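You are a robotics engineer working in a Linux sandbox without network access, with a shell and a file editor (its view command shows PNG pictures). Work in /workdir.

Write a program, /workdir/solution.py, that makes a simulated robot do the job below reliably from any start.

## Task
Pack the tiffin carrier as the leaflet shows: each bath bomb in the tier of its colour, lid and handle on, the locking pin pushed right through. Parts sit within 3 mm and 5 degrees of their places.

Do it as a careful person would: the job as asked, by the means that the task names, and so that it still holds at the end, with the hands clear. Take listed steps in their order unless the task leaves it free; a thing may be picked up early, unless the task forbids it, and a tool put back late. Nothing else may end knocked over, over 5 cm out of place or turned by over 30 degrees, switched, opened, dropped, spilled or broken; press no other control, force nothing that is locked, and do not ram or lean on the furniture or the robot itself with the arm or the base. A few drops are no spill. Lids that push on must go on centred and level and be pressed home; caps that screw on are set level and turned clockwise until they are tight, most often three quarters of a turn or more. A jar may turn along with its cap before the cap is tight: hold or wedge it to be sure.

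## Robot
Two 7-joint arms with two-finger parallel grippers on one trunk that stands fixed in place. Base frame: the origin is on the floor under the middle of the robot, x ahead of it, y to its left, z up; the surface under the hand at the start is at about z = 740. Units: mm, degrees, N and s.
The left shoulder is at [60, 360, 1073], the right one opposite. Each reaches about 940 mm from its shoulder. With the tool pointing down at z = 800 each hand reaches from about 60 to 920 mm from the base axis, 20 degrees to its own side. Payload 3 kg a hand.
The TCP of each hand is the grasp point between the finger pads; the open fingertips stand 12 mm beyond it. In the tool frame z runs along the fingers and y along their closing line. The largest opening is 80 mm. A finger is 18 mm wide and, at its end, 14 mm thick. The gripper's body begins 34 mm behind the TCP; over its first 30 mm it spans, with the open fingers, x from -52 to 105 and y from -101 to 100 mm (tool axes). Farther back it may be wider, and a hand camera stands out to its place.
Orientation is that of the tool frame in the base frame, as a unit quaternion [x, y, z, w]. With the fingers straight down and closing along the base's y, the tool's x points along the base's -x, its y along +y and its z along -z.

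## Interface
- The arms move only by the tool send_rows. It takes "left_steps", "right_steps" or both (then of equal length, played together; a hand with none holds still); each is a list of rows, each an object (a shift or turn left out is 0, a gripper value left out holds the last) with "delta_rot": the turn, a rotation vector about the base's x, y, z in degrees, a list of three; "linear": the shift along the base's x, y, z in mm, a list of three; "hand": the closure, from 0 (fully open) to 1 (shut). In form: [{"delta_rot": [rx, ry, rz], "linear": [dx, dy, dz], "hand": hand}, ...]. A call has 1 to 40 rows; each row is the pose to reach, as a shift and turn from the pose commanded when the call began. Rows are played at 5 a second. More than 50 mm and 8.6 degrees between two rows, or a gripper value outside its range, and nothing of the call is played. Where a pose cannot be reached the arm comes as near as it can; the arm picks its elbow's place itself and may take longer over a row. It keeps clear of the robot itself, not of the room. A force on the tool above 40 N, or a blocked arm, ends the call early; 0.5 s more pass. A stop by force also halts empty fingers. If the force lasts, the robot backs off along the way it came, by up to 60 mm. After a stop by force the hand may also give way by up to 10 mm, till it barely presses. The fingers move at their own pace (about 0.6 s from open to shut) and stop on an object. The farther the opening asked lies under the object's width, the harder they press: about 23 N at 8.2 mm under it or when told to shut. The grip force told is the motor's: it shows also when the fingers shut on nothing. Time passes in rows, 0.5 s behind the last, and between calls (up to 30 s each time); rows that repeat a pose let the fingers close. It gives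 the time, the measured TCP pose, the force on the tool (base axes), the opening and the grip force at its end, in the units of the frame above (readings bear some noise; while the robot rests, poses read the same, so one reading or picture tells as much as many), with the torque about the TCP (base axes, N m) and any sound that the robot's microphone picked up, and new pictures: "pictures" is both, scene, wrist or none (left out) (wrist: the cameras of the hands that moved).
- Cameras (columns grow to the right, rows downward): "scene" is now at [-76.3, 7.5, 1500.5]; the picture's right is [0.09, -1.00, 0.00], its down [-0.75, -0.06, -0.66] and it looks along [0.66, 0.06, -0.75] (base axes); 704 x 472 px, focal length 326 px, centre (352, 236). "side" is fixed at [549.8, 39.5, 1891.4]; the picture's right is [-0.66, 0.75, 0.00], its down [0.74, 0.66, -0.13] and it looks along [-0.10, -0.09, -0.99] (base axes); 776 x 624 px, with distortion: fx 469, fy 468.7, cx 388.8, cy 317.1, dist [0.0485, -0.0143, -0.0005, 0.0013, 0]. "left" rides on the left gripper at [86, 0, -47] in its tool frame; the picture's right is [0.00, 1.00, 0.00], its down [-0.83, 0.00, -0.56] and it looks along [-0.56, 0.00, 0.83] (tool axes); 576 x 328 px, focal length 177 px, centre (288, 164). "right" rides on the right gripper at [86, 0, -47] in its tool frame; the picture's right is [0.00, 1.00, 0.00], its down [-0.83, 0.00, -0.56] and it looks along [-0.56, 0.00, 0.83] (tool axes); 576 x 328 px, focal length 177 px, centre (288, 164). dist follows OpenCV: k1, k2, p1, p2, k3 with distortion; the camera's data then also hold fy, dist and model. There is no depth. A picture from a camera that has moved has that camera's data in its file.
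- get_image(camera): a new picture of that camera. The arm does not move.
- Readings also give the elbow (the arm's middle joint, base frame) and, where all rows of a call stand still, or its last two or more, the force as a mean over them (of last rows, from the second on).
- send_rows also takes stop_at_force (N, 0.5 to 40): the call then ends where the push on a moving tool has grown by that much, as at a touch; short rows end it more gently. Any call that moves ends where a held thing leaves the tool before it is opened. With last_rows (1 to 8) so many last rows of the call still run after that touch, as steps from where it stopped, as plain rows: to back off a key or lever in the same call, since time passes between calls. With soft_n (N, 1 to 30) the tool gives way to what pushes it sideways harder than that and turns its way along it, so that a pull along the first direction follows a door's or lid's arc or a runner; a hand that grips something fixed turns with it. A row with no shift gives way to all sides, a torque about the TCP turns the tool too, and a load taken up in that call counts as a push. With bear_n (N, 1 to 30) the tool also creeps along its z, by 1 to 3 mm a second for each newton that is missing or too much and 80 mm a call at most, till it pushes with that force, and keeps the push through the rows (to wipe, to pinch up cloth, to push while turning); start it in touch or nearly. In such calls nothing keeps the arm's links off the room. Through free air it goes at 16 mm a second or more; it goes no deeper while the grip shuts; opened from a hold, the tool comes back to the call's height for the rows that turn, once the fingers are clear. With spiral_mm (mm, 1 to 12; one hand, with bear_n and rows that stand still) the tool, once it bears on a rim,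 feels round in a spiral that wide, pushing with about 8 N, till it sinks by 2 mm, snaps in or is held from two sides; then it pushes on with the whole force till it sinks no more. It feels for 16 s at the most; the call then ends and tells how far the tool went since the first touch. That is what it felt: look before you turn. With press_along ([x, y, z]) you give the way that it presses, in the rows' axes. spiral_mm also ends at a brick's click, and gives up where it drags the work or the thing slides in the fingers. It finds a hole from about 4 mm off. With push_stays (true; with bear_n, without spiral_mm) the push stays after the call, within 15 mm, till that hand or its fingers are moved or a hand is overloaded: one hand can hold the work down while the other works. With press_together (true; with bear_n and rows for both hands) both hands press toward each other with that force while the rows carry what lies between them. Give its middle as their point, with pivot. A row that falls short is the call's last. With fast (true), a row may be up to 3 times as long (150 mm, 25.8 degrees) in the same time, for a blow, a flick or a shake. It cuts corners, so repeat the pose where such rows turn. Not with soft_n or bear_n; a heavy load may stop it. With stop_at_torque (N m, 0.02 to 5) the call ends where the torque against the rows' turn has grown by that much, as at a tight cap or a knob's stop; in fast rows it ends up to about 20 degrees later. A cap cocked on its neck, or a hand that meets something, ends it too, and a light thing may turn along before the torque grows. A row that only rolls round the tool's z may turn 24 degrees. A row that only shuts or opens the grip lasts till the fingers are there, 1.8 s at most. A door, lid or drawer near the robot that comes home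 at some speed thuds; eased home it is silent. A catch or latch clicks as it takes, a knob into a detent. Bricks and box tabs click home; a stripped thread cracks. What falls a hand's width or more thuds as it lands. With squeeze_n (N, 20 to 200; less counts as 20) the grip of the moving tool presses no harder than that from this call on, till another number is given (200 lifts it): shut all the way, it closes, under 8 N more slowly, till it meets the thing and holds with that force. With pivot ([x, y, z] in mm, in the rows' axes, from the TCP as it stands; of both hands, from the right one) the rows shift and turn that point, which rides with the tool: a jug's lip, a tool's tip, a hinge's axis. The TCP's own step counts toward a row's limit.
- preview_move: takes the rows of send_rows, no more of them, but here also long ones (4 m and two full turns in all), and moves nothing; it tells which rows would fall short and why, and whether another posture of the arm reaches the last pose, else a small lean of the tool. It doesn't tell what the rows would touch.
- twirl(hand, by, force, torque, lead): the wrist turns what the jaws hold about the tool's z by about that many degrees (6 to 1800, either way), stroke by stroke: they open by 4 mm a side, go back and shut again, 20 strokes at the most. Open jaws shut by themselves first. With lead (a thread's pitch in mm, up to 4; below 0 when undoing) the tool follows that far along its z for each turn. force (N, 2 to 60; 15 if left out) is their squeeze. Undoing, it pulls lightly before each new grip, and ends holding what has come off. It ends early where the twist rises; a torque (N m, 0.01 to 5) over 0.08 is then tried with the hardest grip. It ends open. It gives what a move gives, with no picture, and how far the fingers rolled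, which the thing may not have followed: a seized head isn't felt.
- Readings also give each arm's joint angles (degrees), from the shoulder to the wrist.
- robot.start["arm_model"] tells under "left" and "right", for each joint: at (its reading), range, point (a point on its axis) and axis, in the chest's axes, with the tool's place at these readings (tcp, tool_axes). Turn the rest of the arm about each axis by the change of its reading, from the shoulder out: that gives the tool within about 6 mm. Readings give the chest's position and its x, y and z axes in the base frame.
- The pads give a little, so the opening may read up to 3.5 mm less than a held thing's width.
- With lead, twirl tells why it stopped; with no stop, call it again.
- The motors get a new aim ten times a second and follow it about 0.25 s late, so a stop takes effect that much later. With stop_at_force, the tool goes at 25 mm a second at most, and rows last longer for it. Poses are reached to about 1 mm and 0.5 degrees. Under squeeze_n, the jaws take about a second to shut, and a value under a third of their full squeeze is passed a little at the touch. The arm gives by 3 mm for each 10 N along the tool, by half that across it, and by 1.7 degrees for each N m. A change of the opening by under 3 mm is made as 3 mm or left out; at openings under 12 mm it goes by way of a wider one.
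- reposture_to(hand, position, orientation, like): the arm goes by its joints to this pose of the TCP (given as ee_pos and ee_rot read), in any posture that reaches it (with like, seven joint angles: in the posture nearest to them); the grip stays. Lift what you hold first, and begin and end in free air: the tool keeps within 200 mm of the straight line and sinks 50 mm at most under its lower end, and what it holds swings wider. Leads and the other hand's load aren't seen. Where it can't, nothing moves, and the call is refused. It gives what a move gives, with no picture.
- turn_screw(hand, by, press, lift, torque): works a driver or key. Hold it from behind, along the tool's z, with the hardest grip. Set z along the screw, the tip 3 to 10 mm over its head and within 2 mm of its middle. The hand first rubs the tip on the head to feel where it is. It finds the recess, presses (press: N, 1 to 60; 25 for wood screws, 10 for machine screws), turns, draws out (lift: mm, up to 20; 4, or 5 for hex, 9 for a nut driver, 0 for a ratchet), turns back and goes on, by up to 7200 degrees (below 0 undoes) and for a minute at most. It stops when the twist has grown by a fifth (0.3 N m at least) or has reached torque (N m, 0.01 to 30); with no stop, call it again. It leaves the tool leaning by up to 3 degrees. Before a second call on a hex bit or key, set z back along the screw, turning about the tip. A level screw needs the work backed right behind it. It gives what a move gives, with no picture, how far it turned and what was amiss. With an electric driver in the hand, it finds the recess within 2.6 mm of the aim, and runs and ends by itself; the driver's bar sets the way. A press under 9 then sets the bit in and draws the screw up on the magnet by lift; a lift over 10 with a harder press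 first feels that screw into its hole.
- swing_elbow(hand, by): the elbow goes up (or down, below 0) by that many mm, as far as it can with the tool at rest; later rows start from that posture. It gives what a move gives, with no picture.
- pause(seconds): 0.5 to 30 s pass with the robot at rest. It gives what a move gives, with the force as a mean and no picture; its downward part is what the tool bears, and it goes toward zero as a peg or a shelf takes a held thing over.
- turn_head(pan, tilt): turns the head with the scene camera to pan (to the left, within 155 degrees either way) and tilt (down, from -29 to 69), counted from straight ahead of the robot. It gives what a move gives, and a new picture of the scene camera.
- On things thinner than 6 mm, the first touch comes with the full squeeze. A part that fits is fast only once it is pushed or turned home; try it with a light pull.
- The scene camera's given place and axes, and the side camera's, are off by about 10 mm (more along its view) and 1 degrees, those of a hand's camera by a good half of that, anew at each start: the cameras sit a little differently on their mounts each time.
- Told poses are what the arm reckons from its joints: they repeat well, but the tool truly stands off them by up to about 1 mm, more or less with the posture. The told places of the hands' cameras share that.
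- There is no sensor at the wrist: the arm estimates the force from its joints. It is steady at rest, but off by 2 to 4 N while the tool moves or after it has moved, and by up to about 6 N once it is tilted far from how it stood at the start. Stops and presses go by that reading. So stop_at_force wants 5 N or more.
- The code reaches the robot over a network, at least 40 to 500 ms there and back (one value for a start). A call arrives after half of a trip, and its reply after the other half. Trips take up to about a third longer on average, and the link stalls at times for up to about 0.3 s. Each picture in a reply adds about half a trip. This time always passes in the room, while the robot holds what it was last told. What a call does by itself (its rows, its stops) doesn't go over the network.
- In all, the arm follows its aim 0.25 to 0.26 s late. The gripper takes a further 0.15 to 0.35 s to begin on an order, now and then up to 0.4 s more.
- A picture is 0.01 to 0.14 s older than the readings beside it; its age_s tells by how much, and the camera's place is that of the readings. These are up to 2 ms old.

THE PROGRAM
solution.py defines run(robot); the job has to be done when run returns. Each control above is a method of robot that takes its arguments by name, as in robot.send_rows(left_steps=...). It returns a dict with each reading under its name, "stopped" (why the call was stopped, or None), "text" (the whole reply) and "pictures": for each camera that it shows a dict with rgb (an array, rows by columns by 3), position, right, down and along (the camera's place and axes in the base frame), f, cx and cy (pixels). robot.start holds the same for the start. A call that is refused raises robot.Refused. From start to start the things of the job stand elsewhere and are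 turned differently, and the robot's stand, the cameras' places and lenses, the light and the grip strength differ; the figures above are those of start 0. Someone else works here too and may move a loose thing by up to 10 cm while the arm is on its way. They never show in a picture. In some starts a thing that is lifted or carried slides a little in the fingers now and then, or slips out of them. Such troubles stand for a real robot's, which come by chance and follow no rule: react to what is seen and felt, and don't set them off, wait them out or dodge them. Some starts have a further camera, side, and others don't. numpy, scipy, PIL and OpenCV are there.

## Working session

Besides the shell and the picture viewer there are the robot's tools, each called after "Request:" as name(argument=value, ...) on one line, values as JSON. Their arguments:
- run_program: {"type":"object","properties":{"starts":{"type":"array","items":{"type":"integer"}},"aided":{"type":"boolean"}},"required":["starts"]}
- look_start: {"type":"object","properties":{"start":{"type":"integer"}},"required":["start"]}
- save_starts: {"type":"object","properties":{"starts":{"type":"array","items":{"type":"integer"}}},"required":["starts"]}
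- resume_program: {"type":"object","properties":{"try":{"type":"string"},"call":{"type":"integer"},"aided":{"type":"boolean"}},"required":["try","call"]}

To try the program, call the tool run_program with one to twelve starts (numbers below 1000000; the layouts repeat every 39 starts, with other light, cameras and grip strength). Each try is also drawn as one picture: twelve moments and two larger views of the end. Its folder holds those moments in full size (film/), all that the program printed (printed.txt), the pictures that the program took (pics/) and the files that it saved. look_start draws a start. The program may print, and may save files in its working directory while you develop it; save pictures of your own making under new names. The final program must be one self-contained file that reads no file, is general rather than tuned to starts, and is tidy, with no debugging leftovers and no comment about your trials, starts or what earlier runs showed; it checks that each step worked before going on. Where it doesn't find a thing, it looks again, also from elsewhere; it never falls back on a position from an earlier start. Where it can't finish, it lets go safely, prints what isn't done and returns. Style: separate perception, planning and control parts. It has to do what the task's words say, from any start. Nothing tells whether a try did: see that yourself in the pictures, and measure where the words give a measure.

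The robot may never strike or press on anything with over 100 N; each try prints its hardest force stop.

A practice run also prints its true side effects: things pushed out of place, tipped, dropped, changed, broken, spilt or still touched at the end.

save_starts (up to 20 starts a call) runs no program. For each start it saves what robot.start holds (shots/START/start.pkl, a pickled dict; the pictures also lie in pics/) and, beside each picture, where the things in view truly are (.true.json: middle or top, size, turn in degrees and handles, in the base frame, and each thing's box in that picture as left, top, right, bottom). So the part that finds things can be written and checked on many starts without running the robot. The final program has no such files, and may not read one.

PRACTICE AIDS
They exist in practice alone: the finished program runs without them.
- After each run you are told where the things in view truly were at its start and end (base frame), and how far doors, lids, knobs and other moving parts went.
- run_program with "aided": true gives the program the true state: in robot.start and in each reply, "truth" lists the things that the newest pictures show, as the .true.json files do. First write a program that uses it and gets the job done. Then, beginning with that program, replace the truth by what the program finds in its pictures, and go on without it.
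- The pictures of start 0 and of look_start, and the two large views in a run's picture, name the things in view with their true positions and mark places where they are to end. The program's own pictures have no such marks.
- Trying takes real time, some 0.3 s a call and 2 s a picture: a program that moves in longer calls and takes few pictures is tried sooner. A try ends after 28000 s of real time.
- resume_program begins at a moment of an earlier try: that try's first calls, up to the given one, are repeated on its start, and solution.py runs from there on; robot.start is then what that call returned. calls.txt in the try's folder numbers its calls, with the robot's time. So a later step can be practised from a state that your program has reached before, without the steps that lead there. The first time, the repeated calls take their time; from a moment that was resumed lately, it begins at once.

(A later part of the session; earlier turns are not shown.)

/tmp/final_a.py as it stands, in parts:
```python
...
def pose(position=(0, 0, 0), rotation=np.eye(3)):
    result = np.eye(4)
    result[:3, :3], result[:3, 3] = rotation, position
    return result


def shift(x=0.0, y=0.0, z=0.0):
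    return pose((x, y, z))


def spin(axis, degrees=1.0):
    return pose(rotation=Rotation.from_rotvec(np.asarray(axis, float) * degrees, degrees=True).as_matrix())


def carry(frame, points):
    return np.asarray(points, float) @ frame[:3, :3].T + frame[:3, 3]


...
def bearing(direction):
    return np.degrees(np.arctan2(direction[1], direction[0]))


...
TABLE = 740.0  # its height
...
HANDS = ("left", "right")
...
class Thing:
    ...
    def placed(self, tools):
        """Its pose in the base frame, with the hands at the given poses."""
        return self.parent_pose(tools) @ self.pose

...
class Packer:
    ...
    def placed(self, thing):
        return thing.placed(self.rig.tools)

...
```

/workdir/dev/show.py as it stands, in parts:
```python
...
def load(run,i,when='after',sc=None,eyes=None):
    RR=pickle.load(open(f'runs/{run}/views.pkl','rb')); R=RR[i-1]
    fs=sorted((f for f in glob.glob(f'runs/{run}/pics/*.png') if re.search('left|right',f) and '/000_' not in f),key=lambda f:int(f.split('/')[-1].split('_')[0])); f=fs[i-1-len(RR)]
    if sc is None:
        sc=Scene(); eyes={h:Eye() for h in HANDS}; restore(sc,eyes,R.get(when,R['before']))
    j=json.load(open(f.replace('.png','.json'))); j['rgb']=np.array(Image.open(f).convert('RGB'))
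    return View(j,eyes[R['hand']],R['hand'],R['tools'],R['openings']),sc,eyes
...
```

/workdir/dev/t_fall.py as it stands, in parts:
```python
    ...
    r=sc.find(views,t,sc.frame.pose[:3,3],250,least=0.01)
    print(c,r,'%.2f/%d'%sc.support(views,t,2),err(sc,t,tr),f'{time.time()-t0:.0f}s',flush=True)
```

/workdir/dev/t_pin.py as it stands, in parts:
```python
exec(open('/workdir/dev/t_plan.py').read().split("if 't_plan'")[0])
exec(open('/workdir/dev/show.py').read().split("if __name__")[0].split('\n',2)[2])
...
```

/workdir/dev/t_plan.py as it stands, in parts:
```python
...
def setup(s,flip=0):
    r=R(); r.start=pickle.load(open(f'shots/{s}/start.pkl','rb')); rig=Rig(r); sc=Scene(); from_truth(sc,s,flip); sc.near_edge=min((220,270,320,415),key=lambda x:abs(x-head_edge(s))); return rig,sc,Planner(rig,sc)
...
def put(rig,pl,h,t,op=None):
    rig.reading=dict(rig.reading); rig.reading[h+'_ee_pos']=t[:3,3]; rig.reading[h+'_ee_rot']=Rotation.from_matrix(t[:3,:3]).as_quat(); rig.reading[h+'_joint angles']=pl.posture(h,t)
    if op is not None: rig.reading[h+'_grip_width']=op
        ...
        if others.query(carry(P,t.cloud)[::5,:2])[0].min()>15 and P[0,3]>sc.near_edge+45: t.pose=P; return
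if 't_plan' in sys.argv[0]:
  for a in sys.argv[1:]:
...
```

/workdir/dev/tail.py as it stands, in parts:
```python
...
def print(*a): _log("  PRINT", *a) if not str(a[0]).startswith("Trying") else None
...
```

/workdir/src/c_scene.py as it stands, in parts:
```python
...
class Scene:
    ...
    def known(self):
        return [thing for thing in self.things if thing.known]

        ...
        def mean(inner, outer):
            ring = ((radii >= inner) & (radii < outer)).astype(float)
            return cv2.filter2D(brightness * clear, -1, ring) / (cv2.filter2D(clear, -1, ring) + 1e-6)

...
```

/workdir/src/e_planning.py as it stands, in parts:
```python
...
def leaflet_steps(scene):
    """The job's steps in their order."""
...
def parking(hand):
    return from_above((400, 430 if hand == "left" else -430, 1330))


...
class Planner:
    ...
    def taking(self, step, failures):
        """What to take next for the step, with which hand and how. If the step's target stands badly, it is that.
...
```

Request:
run_program(starts=[1000,1001,1002,1003,1004,1005,1006,1007,1008,1009])

```text
start 1000: the program ran to its end; ended at 946 s after 435 calls; force stops 0; side effects: none; picture: runs/074_start1000/film.png
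truly, at the start (base frame, mm): tiffin frame middle [437.0, 168.0, 834.0], turned 0.0 degrees; green tier middle [610.0, 526.0, 759.0], turned 173.0 degrees; green bath bomb middle [327.0, 151.0, 751.0], turned 15.0 degrees; yellow tier middle [424.0, 314.0, 759.0], turned -64.0 degrees; yellow bath bomb middle [400.0, -131.0, 751.0], turned -36.0 degrees; pink tier middle [621.0, 217.0, 759.0], turned 134.0 degrees; pink bath bomb middle [348.0, 2.0, 751.0], turned -30.0 degrees; blue tier middle [409.0, 502.0, 759.0], turned 119.0 degrees; blue bath bomb middle [459.0, 52.0, 751.0], turned 107.0 degrees; tiffin lid middle [551.0, -142.0, 755.0], turned -104.0 degrees; tiffin handle middle [615.0, 26.0, 786.0], turned -104.0 degrees; locking pin middle [573.0, 33.0, 763.0], turned -104.0 degrees; handle rest middle [596.0, 31.0, 752.0], turned -104.0 degrees; leaflet middle [813.0, 253.0, 873.0], turned -87.0 degrees
truly, at the end (base frame, mm): tiffin frame middle [438.0, 168.0, 834.0], turned 1.0 degrees; green tier middle [438.0, 168.0, 765.0], turned 1.0 degrees; green bath bomb middle [437.0, 167.0, 764.0], turned -157.0 degrees; yellow tier middle [438.0, 168.0, 799.0], turned 1.0 degrees; yellow bath bomb middle [437.0, 169.0, 798.0], turned 53.0 degrees; pink tier middle [438.0, 168.0, 833.0], turned -180.0 degrees; pink bath bomb middle [437.0, 167.0, 832.0], turned -33.0 degrees; blue tier middle [438.0, 168.0, 867.0], turned -179.0 degrees; blue bath bomb middle [438.0, 167.0, 866.0], turned 163.0 degrees; tiffin lid middle [437.0, 168.0, 895.0], turned -103.0 degrees; tiffin handle middle [437.0, 168.0, 942.0], turned -180.0 degrees; locking pin middle [442.0, 168.0, 916.0], turned 0.0 degrees

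start 1001: the program ran to its end; ended at 868 s after 443 calls; force stops 0; side effects: none; picture: runs/074_start1001/film.png
truly, at the start (base frame, mm): tiffin frame middle [530.0, 200.0, 834.0], turned 168.0 degrees; green tier middle [652.0, 448.0, 759.0], turned -43.0 degrees; green bath bomb middle [456.0, 90.0, 751.0], turned -144.0 degrees; yellow tier middle [500.0, 327.0, 759.0], turned -7.0 degrees; yellow bath bomb middle [562.0, -33.0, 751.0], turned 48.0 degrees; pink tier middle [708.0, 296.0, 759.0], turned -32.0 degrees; pink bath bomb middle [421.0, -97.0, 751.0], turned -31.0 degrees; blue tier middle [458.0, 487.0, 759.0], turned -83.0 degrees; blue bath bomb middle [575.0, 76.0, 751.0], turned 113.0 degrees; tiffin lid middle [557.0, -237.0, 755.0], turned -64.0 degrees; tiffin handle middle [700.0, 112.0, 786.0], turned -111.0 degrees; locking pin middle [658.0, 124.0, 763.0], turned -111.0 degrees; handle rest middle [681.0, 119.0, 752.0], turned -111.0 degrees
truly, at the end (base frame, mm): tiffin frame middle [509.0, 207.0, 834.0], turned 171.0 degrees; green tier middle [508.0, 207.0, 765.0], turned -9.0 degrees; green bath bomb middle [508.0, 208.0, 764.0], turned -80.0 degrees; yellow tier middle [508.0, 207.0, 799.0], turned -9.0 degrees; yellow bath bomb middle [507.0, 207.0, 798.0], turned 84.0 degrees; pink tier middle [509.0, 207.0, 833.0], turned -9.0 degrees; pink bath bomb middle [509.0, 208.0, 832.0], turned -28.0 degrees; blue tier middle [510.0, 207.0, 867.0], turned -9.0 degrees; blue bath bomb middle [508.0, 206.0, 866.0], turned -159.0 degrees; tiffin lid middle [510.0, 207.0, 895.0], turned -40.0 degrees; tiffin handle middle [508.0, 208.0, 942.0], turned -9.0 degrees; locking pin middle [512.0, 206.0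, 916.0], turned -9.0 degrees
Trying anew: the locking pin is caught.

start 1002: the program ran to its end; ended at 807 s after 422 calls; force stops 0; side effects: none; picture: runs/074_start1002/film.png
truly, at the start (base frame, mm): tiffin frame middle [457.0, 74.0, 834.0], turned -8.0 degrees; green tier middle [589.0, 430.0, 759.0], turned 123.0 degrees; green bath bomb middle [289.0, 108.0, 751.0], turned -124.0 degrees; yellow tier middle [354.0, 248.0, 759.0], turned -61.0 degrees; yellow bath bomb middle [298.0, -200.0, 751.0], turned 132.0 degrees; pink tier middle [533.0, 246.0, 759.0], turned -64.0 degrees; pink bath bomb middle [270.0, -56.0, 751.0], turned 163.0 degrees; blue tier middle [350.0, 400.0, 759.0], turned 24.0 degrees; blue bath bomb middle [451.0, -65.0, 751.0], turned -77.0 degrees; tiffin lid middle [496.0, -244.0, 755.0], turned -94.0 degrees; tiffin handle middle [584.0, -77.0, 782.0], turned 95.0 degrees; locking pin middle [549.0, -48.0, 763.0], turned -93.0 degrees; leaflet middle [767.0, 5.0, 873.0], turned -82.0 degrees; handle rest middle [572.0, -46.0, 752.0], turned -93.0 degrees
truly, at the end (base frame, mm): tiffin frame middle [457.0, 74.0, 834.0], turned -8.0 degrees; green tier middle [458.0, 74.0, 765.0], turned -8.0 degrees; green bath bomb middle [458.0, 74.0, 764.0], turned 106.0 degrees; yellow tier middle [457.0, 74.0, 799.0], turned -8.0 degrees; yellow bath bomb middle [457.0, 75.0, 798.0], turned 107.0 degrees; pink tier middle [457.0, 74.0, 833.0], turned -8.0 degrees; pink bath bomb middle [460.0, 72.0, 832.0], turned -121.0 degrees; blue tier middle [458.0, 74.0, 867.0], turned -8.0 degrees; blue bath bomb middle [458.0, 74.0, 866.0], turned 71.0 degrees; tiffin lid middle [457.0, 74.0, 895.0],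 turned -103.0 degrees; tiffin handle middle [456.0, 74.0, 942.0], turned 172.0 degrees; locking pin middle [459.0, 73.0, 916.0], turned -8.0 degrees
Trying anew: the pink bath bomb stayed in the fingers.

start 1003: the program ran to its end; ended at 898 s after 499 calls; force stops 0; side effects: none; picture: runs/074_start1003/film.png
truly, at the start (base frame, mm): tiffin frame middle [307.0, 119.0, 834.0], turned -34.0 degrees; green tier middle [738.0, 416.0, 759.0], turned 17.0 degrees; green bath bomb middle [351.0, 7.0, 751.0], turned -93.0 degrees; yellow tier middle [362.0, 265.0, 759.0], turned -101.0 degrees; yellow bath bomb middle [385.0, -186.0, 751.0], turned -44.0 degrees; pink tier middle [523.0, 183.0, 759.0], turned 71.0 degrees; pink bath bomb middle [312.0, -82.0, 751.0], turned -145.0 degrees; blue tier middle [510.0, 355.0, 759.0], turned -54.0 degrees; blue bath bomb middle [420.0, 126.0, 751.0], turned -81.0 degrees; tiffin lid middle [506.0, -222.0, 755.0], turned -67.0 degrees; tiffin handle middle [592.0, -61.0, 782.0], turned -37.0 degrees; locking pin middle [542.0, 23.0, 763.0], turned -112.0 degrees; handle rest middle [564.0, 18.0, 752.0], turned -112.0 degrees; leaflet middle [795.0, 87.0, 873.0], turned -96.0 degrees
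truly, at the end (base frame, mm): tiffin frame middle [307.0, 119.0, 834.0], turned -35.0 degrees; green tier middle [308.0, 119.0, 765.0], turned 145.0 degrees; green bath bomb middle [308.0, 121.0, 764.0], turned 73.0 degrees; yellow tier middle [309.0, 119.0, 799.0], turned -35.0 degrees; yellow bath bomb middle [310.0, 119.0, 798.0], turned 2.0 degrees; pink tier middle [309.0, 119.0, 833.0], turned 145.0 degrees; pink bath bomb middle [308.0, 120.0, 832.0], turned -63.0 degrees; blue tier middle [308.0, 119.0, 867.0], turned -35.0 degrees; blue bath bomb middle [309.0, 119.0, 866.0], turned -84.0 degrees; tiffin lid middle [308.0, 119.0, 895.0], turned -37.0 degrees; tiffin handle middle [308.0, 119.0, 942.0], turned -35.0 degrees; locking pin middle [310.0, 117.0, 916.0], turned -35.0 degrees
Trying anew: the green bath bomb isn't where it was.
Trying anew: the blue bath bomb stayed in the fingers.
Trying anew: the locking pin has left the fingers.

start 1004: the program ran to its end; ended at 896 s after 400 calls; force stops 0; side effects: none; picture: runs/074_start1004/film.png
truly, at the start (base frame, mm): tiffin frame middle [497.0, 125.0, 834.0], turned -102.0 degrees; green tier middle [624.0, 465.0, 759.0], turned -53.0 degrees; green bath bomb middle [376.0, 88.0, 751.0], turned 78.0 degrees; yellow tier middle [418.0, 340.0, 759.0], turned 55.0 degrees; yellow bath bomb middle [451.0, -199.0, 751.0], turned 9.0 degrees; pink tier middle [649.0, 285.0, 759.0], turned 49.0 degrees; pink bath bomb middle [464.0, -112.0, 751.0], turned -141.0 degrees; blue tier middle [419.0, 504.0, 759.0], turned 41.0 degrees; blue bath bomb middle [414.0, -11.0, 751.0], turned 148.0 degrees; tiffin lid middle [586.0, -210.0, 755.0], turned -118.0 degrees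; tiffin handle middle [631.0, 122.0, 778.0], turned 147.0 degrees; locking pin middle [633.0, -62.0, 763.0], turned -92.0 degrees; handle rest middle [656.0, -59.0, 752.0], turned -92.0 degrees; leaflet middle [858.0, 36.0, 873.0], turned -87.0 degrees
truly, at the end (base frame, mm): tiffin frame middle [497.0, 125.0, 834.0], turned -101.0 degrees; green tier middle [497.0, 126.0, 765.0], turned -101.0 degrees; green bath bomb middle [498.0, 127.0, 764.0], turned 28.0 degrees; yellow tier middle [497.0, 125.0, 799.0], turned -101.0 degrees; yellow bath bomb middle [496.0, 123.0, 798.0], turned -132.0 degrees; pink tier middle [497.0, 125.0, 833.0], turned 79.0 degrees; pink bath bomb middle [497.0, 125.0, 832.0], turned 112.0 degrees; blue tier middle [498.0, 126.0, 867.0], turned 79.0 degrees; blue bath bomb middle [498.0, 126.0, 866.0], turned 153.0 degrees; tiffin lid middle [497.0, 126.0, 895.0], turned -123.0 degrees; tiffin handle middle [497.0, 126.0, 942.0], turned 79.0 degrees; locking pin middle [496.0, 123.0, 916.0], turned -102.0 degrees

start 1005: the program ran to its end; ended at 1134 s after 509 calls; force stops 0; side effects: none; picture: runs/074_start1005/film.png
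truly, at the start (base frame, mm): tiffin frame middle [643.0, 31.0, 834.0], turned -85.0 degrees; green tier middle [745.0, 474.0, 759.0], turned 113.0 degrees; green bath bomb middle [525.0, 115.0, 751.0], turned 83.0 degrees; yellow tier middle [527.0, 252.0, 759.0], turned -91.0 degrees; yellow bath bomb middle [465.0, -143.0, 751.0], turned -88.0 degrees; pink tier middle [779.0, 235.0, 759.0], turned -77.0 degrees; pink bath bomb middle [624.0, -145.0, 751.0], turned -12.0 degrees; blue tier middle [596.0, 418.0, 759.0], turned 134.0 degrees; blue bath bomb middle [521.0, -36.0, 751.0], turned 1.0 degrees; tiffin lid middle [637.0, -264.0, 755.0], turned -67.0 degrees; tiffin handle middle [834.0, 61.0, 778.0], turned -35.0 degrees; locking pin middle [751.0, -74.0, 763.0], turned -100.0 degrees
truly, at the end (base frame, mm): tiffin frame middle [643.0, 31.0, 834.0], turned -85.0 degrees; green tier middle [643.0, 31.0, 765.0], turned 95.0 degrees; green bath bomb middle [642.0, 31.0, 764.0], turned 64.0 degrees; yellow tier middle [643.0, 31.0, 799.0], turned -85.0 degrees; yellow bath bomb middle [643.0, 30.0, 798.0], turned -52.0 degrees; pink tier middle [643.0, 31.0, 833.0], turned -86.0 degrees; pink bath bomb middle [643.0, 32.0, 832.0], turned -17.0 degrees; blue tier middle [643.0, 30.0, 867.0], turned 94.0 degrees; blue bath bomb middle [642.0, 29.0, 866.0], turned 2.0 degrees; tiffin lid middle [643.0, 30.0, 895.0], turned -48.0 degrees; tiffin handle middle [848.0, 10.0, 750.0], turned -27.0 degrees; locking pin middle [751.0, -74.0, 763.0], turned -100.0 degrees
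Trying anew: the handle has left the fingers.
Trying anew: the handle can't be taken as it seems to lie.
Trying anew: the handle can't be taken as it seems to lie.
Trying anew: the handle can't be taken as it seems to lie.
Trying anew: the handle can't be taken as it seems to lie.
Trying anew: the handle can't be taken as it seems to lie.
Trying anew: the handle can't be taken as it seems to lie.
Trying anew: the handle can't be taken as it seems to lie.
Trying anew: the handle can't be taken as it seems to lie.
Trying anew: the handle can't be taken as it seems to lie.
Trying anew: the handle can't be taken as it seems to lie.
Trying anew: the handle can't be taken as it seems to lie.
Trying anew: the handle can't be taken as it seems to lie.
Trying anew: the handle can't be taken as it seems to lie.
Not done: the handle isn't in its place.
Not done: the locking pin isn't in its place.

start 1006: the program ran to its end; ended at 1019 s after 541 calls; force stops 0; side effects: none; picture: runs/074_start1006/film.png
truly, at the start (base frame, mm): tiffin frame middle [530.0, 120.0, 834.0], turned -90.0 degrees; green tier middle [679.0, 394.0, 759.0], turned -134.0 degrees; green bath bomb middle [391.0, 27.0, 751.0], turned 40.0 degrees; yellow tier middle [518.0, 258.0, 759.0], turned -63.0 degrees; yellow bath bomb middle [375.0, -159.0, 751.0], turned -39.0 degrees; pink tier middle [702.0, 192.0, 759.0], turned 40.0 degrees; pink bath bomb middle [550.0, -98.0, 751.0], turned -12.0 degrees; blue tier middle [434.0, 479.0, 759.0], turned 81.0 degrees; blue bath bomb middle [497.0, 4.0, 751.0], turned -113.0 degrees; tiffin lid middle [524.0, -209.0, 755.0], turned -157.0 degrees; tiffin handle middle [748.0, -125.0, 778.0], turned -172.0 degrees;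 locking pin middle [643.0, -5.0, 763.0], turned -99.0 degrees; handle rest middle [666.0, -5.0, 752.0], turned -99.0 degrees; leaflet middle [902.0, 130.0, 873.0], turned -94.0 degrees
truly, at the end (base frame, mm): tiffin frame middle [530.0, 120.0, 834.0], turned -90.0 degrees; green tier middle [529.0, 121.0, 765.0], turned -90.0 degrees; green bath bomb middle [530.0, 121.0, 764.0], turned 108.0 degrees; yellow tier middle [529.0, 120.0, 799.0], turned -90.0 degrees; yellow bath bomb middle [531.0, 120.0, 798.0], turned -44.0 degrees; pink tier middle [530.0, 120.0, 833.0], turned 90.0 degrees; pink bath bomb middle [529.0, 121.0, 832.0], turned -1.0 degrees; blue tier middle [530.0, 121.0, 867.0], turned 90.0 degrees; blue bath bomb middle [529.0, 122.0, 866.0], turned -84.0 degrees; tiffin lid middle [530.0, 120.0, 895.0], turned -151.0 degrees; tiffin handle middle [529.0, 121.0, 942.0], turned -90.0 degrees; locking pin middle [529.0, 117.0, 916.0], turned -90.0 degrees
Trying anew: the green bath bomb has left the fingers.
Trying anew: the pink tier has left the fingers.
Trying anew: an earlier step has come undone.
Trying anew: the blue bath bomb has left the fingers.

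start 1007: the program ran to its end; ended at 830 s after 449 calls; force stops 0; side effects: none; picture: runs/074_start1007/film.png
truly, at the start (base frame, mm): tiffin frame middle [311.0, 85.0, 834.0], turned 51.0 degrees; green tier middle [649.0, 393.0, 759.0], turned -104.0 degrees; green bath bomb middle [341.0, -41.0, 751.0], turned -122.0 degrees; yellow tier middle [353.0, 276.0, 759.0], turned -150.0 degrees; yellow bath bomb middle [339.0, -234.0, 751.0], turned -6.0 degrees; pink tier middle [541.0, 154.0, 759.0], turned -43.0 degrees; pink bath bomb middle [444.0, -158.0, 751.0], turned -20.0 degrees; blue tier middle [507.0, 466.0, 759.0], turned -57.0 degrees; blue bath bomb middle [434.0, 4.0, 751.0], turned -24.0 degrees; tiffin lid middle [438.0, -298.0, 755.0], turned -108.0 degrees; tiffin handle middle [585.0, -46.0, 786.0], turned -73.0 degrees; locking pin middle [545.0, -62.0, 763.0], turned -73.0 degrees; handle rest middle [566.0, -52.0, 752.0], turned -73.0 degrees; leaflet middle [759.0, 39.0, 873.0], turned -96.0 degrees
truly, at the end (base frame, mm): tiffin frame middle [311.0, 85.0, 834.0], turned 50.0 degrees; green tier middle [311.0, 85.0, 765.0], turned -130.0 degrees; green bath bomb middle [311.0, 85.0, 764.0], turned -127.0 degrees; yellow tier middle [311.0, 86.0, 799.0], turned -130.0 degrees; yellow bath bomb middle [311.0, 86.0, 798.0], turned -112.0 degrees; pink tier middle [311.0, 85.0, 833.0], turned -130.0 degrees; pink bath bomb middle [311.0, 85.0, 832.0], turned -131.0 degrees; blue tier middle [311.0, 85.0, 867.0], turned -129.0 degrees; blue bath bomb middle [310.0, 85.0, 866.0], turned -102.0 degrees; tiffin lid middle [312.0, 85.0, 895.0], turned -61.0 degrees; tiffin handle middle [312.0, 84.0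, 942.0], turned -130.0 degrees; locking pin middle [313.0, 88.0, 916.0], turned 50.0 degrees
Trying anew: the blue bath bomb stayed in the fingers.

start 1008: the program ran to its end; ended at 861 s after 428 calls; force stops 0; side effects: none; picture: runs/074_start1008/film.png
truly, at the start (base frame, mm): tiffin frame middle [572.0, -19.0, 834.0], turned -9.0 degrees; green tier middle [558.0, 322.0, 759.0], turned -10.0 degrees; green bath bomb middle [421.0, -89.0, 751.0], turned -45.0 degrees; yellow tier middle [334.0, 114.0, 759.0], turned 158.0 degrees; yellow bath bomb middle [285.0, -302.0, 751.0], turned -25.0 degrees; pink tier middle [618.0, 124.0, 759.0], turned 178.0 degrees; pink bath bomb middle [308.0, -97.0, 751.0], turned -90.0 degrees; blue tier middle [378.0, 311.0, 759.0], turned -57.0 degrees; blue bath bomb middle [416.0, -187.0, 751.0], turned -28.0 degrees; tiffin lid middle [425.0, -308.0, 755.0], turned 99.0 degrees; tiffin handle middle [577.0, -223.0, 786.0], turned -91.0 degrees; locking pin middle [533.0, -226.0, 763.0], turned -91.0 degrees; leaflet middle [804.0, -10.0, 873.0], turned -90.0 degrees; handle rest middle [557.0, -223.0, 752.0], turned -91.0 degrees
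truly, at the end (base frame, mm): tiffin frame middle [573.0, -19.0, 834.0], turned -9.0 degrees; green tier middle [573.0, -19.0, 765.0], turned 172.0 degrees; green bath bomb middle [573.0, -19.0, 764.0], turned 110.0 degrees; yellow tier middle [573.0, -20.0, 799.0], turned 172.0 degrees; yellow bath bomb middle [573.0, -20.0, 798.0], turned -99.0 degrees; pink tier middle [573.0, -19.0, 833.0], turned 171.0 degrees; pink bath bomb middle [575.0, -20.0, 832.0], turned -96.0 degrees; blue tier middle [573.0, -19.0, 867.0], turned -8.0 degrees; blue bath bomb middle [571.0, -19.0, 866.0], turned 48.0 degrees; tiffin lid middle [572.0, -19.0, 895.0], turned 117.0 degrees; tiffin handle middle [574.0, -20.0, 942.0], turned -8.0 degrees; locking pin middle [570.0, -19.0, 916.0], turned 172.0 degrees
Trying anew: the green bath bomb has left the fingers.

start 1009: the program ran to its end; ended at 837 s after 448 calls; force stops 0; side effects: none; picture: runs/074_start1009/film.png
truly, at the start (base frame, mm): tiffin frame middle [321.0, 12.0, 834.0], turned 66.0 degrees; green tier middle [700.0, 249.0, 759.0], turned -9.0 degrees; green bath bomb middle [360.0, -134.0, 751.0], turned -78.0 degrees; yellow tier middle [417.0, 182.0, 759.0], turned -102.0 degrees; yellow bath bomb middle [273.0, -341.0, 751.0], turned -86.0 degrees; pink tier middle [625.0, 122.0, 759.0], turned -82.0 degrees; pink bath bomb middle [268.0, -123.0, 751.0], turned -174.0 degrees; blue tier middle [408.0, 340.0, 759.0], turned 166.0 degrees; blue bath bomb middle [563.0, -24.0, 751.0], turned -150.0 degrees; tiffin lid middle [413.0, -403.0, 755.0], turned 18.0 degrees; tiffin handle middle [483.0, -220.0, 786.0], turned -82.0 degrees; locking pin middle [438.0, -211.0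, 763.0], turned -85.0 degrees; leaflet middle [809.0, -65.0, 873.0], turned -93.0 degrees; handle rest middle [460.0, -205.0, 752.0], turned -85.0 degrees
truly, at the end (base frame, mm): tiffin frame middle [321.0, 12.0, 834.0], turned 66.0 degrees; green tier middle [321.0, 12.0, 765.0], turned -114.0 degrees; green bath bomb middle [322.0, 12.0, 764.0], turned 170.0 degrees; yellow tier middle [321.0, 11.0, 799.0], turned -114.0 degrees; yellow bath bomb middle [322.0, 9.0, 798.0], turned -49.0 degrees; pink tier middle [321.0, 11.0, 833.0], turned -114.0 degrees; pink bath bomb middle [322.0, 12.0, 832.0], turned 156.0 degrees; blue tier middle [320.0, 11.0, 867.0], turned 67.0 degrees; blue bath bomb middle [321.0, 11.0, 866.0], turned -165.0 degrees; tiffin lid middle [320.0, 12.0, 895.0], turned 72.0 degrees; tiffin handle middle [321.0, 11.0, 942.0], turned -114.0 degrees; locking pin middle [322.0, 14.0, 916.0], turned 66.0 degrees
Trying anew: the green bath bomb isn't where it was.
Trying anew: the green tier isn't over its place.
```

```bash
cd /workdir && ls runs/074_start1002 && cat > dev/t_cen.py <<'EOF'
import glob,re,pickle,numpy as np
np.set_printoptions(suppress=True,precision=1,linewidth=200)
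rows=[]
for r in sorted(glob.glob('runs/06[46]_*')+glob.glob('runs/07[23]_*')):
    V=pickle.load(open(r+'/views.pkl','rb')); L=open(r+'/log.txt').read().splitlines()
    for c in ('green','yellow','pink','blue'):
        tr=[]
        for v in V:
            t=v['truth']; b,ti=t.get(c+' bath bomb'),t.get(c+' tier')
            if b and ti and v['before']['things'][c+' tier'][0]=='frame': tr.append(np.subtract(b['centre'],ti['centre'])[:2])
        ms=[l for l in L if 'in_tier' in l and c+' tier' in l]
        last=V[-1]['before']['things'][c+' bath bomb']
        if tr and last[0]==c+' tier':
            tr=np.array(tr[-12:]).mean(0); P=V[-1]['before']['things']; R=(P['frame'][1]@P[c+' tier'][1])[:2,:2] if P[c+' tier'][0]=='frame' else np.eye(2)
            m=R@last[1][:2,3]; rows.append((*tr,*m,len(ms)))
            if np.hypot(*tr)>2.1: print(r[5:],c,tr,'meas',m,[re.sub(r'\s+',' ',l.split('True')[-1].split('ERR')[0]) for l in ms])
A=np.array(rows); t=np.hypot(*A[:,:2].T); m=np.hypot(*A[:,2:4].T); e=np.hypot(*(A[:,:2]-A[:,2:4]).T)
print(len(A),'true',np.percentile(t,[50,75,90,95,99,100]),'meas',np.percentile(m,[50,75,90,95,99,100]),'err',np.percentile(e,[50,75,90,95,99,100]))
for th in (1.6,1.8,2.0,2.2,2.4): print(th,(m>th).mean().round(2),'max true below',t[m<=th].max())
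EOF
python dev/t_cen.py
```

```text
calls.txt
film
film.png
pics
printed.txt
solution.py
064_start180 green [ 2. -1.] meas [ 2.2 -1.4] [' [-1.5 -1.5] ', ' [-1.5 -1. ] ', ' [-3. -1.5] ', ' [-2. -1.5] ', ' [-2. -1.5] ', ' [-2.5 0. ] ']
064_start183 pink [1. 2.] meas [1.8 1.8] ['[79] in_tier 22 pink tier False [284.7 178.3] ', '[79] in_tier 23 pink tier False [284.7 178.3] ', ' [-0.5 1. ] ', ' [-0.5 1. ] ', ' [1.5 2. ] ']
064_start188 green [-1. -2.] meas [-0.7 -2.6] [' [2.5 0. ] ', ' [2.5 0.5] ', ' [2.5 1. ] ']
066_start194 pink [-2. -1.] meas [-2.  -0.3] [' [-2. 0.5] ', ' [-2. 0.5] ', ' [-2. 0.] ']
072_start226 yellow [ 1. -2.] meas [ 1.  -2.5] [' [1.5 0.5] ', ' [1.5 0.5] ', ' [2.5 1. ] ']
072_start242 pink [ 2. -1.] meas [ 1.3 -0.9] [' [1.5 0. ] ', ' [1.5 0. ] ', ' [ 1.5 -0.5] ']
073_start247 green [ 1. -2.] meas [ 0.2 -2. ] [' [ 1. -0.5] ', ' [ 1. -0.5] ', ' [2. 0.] ']
073_start252 blue [-2. -1.] meas [-1.3 -1.7] [' [ 0.5 -0.5] ', ' [ 0.5 -0.5] ', ' [ 1.5 -1.5] ']
159 true [1.  1.4 1.5 2.  2.2 2.2] meas [1.  1.3 1.8 2.1 2.7 2.7] err [0.6 0.7 1.  1.1 1.3 1.3]
1.6 0.14 max true below 2.23606797749979
1.8 0.14 max true below 2.23606797749979
2.0 0.07 max true below 2.23606797749979
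2.2 0.04 max true below 2.23606797749979
2.4 0.04 max true below 2.23606797749979
```

```bash
cd /workdir && cat > dev/t_far.py <<'EOF'
exec(open('/workdir/dev/t_plan.py').read().split("if 't_plan'")[0])
kind=sys.argv[1]; n=int(sys.argv[2]); bad=[]; cnt=0; t0=time.time()
for k in range(n):
    rng=np.random.default_rng(k); s=(3,6,30,8,0,38)[k%6]; rig,sc,pl=setup(s); steps=leaflet_steps(sc)
    part=sc.pin if kind=='pin' else sc.lid if kind=='lid' else sc.handle
    for st in steps:
        if st.part is part: break
        st.part.parent,st.part.pose=st.target,shift(z=-st.drop)@st.ways[0][-1]
    if not sc.leaflet.known: sc.leaflet.pose=shift(sc.near_edge+510,100,TABLE)@spin(Z,-90)
    others=KDTree(np.vstack([carry(x.placed(rig.tools),x.cloud)[::5,:2] for x in sc.known() if x is not part]))
    home=part.pose[:2,3]
    for _ in range(200):
        P=shift(*(home+rng.uniform(-90,90,2)),TABLE)@spin(Z,rng.uniform(0,360))@part.stances[kind=='lying']
        if others.query(carry(P,part.cloud)[::5,:2])[0].min()>8: break
    part.pose=P
    for h in HANDS: put(rig,pl,h,parking(h),60)
    c=pl.taking(st,[]); cnt+=1
    if not c: bad.append(f"{k}:{s}{P[:2,3].round().astype(int)}{round(bearing(P[:,0]))}")
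print(kind,len(bad),'/',cnt,*bad,f'{time.time()-t0:.0f}s')
EOF
(timeout 280 python dev/t_far.py lying 60 > dev/p0.txt 2>&1; timeout 280 python dev/t_far.py lid 36 >> dev/p0.txt 2>&1) & timeout 280 python dev/t_far.py standing 60; timeout 280 python dev/t_far.py pin 36; wait; cat dev/p0.txt
```

```text
standing 3 / 60 13:6[887   3]-68 26:30[776  62]123 56:30[874  69]85 138s
pin 0 / 36 227s
lying 14 / 60 0:3[ 887 -160]15 1:6[823  20]52 2:30[822  91]152 8:30[803 149]115 13:6[887   3]-68 14:30[894  36]-107 20:30[762 149]-110 26:30[776  62]123 32:30[773  74]136 38:30[858 139]14 44:30[748 115]-36 48:3[ 842 -102]-175 50:30[756  71]145 56:30[853  36]-148 271s
lid 0 / 36 84s
```

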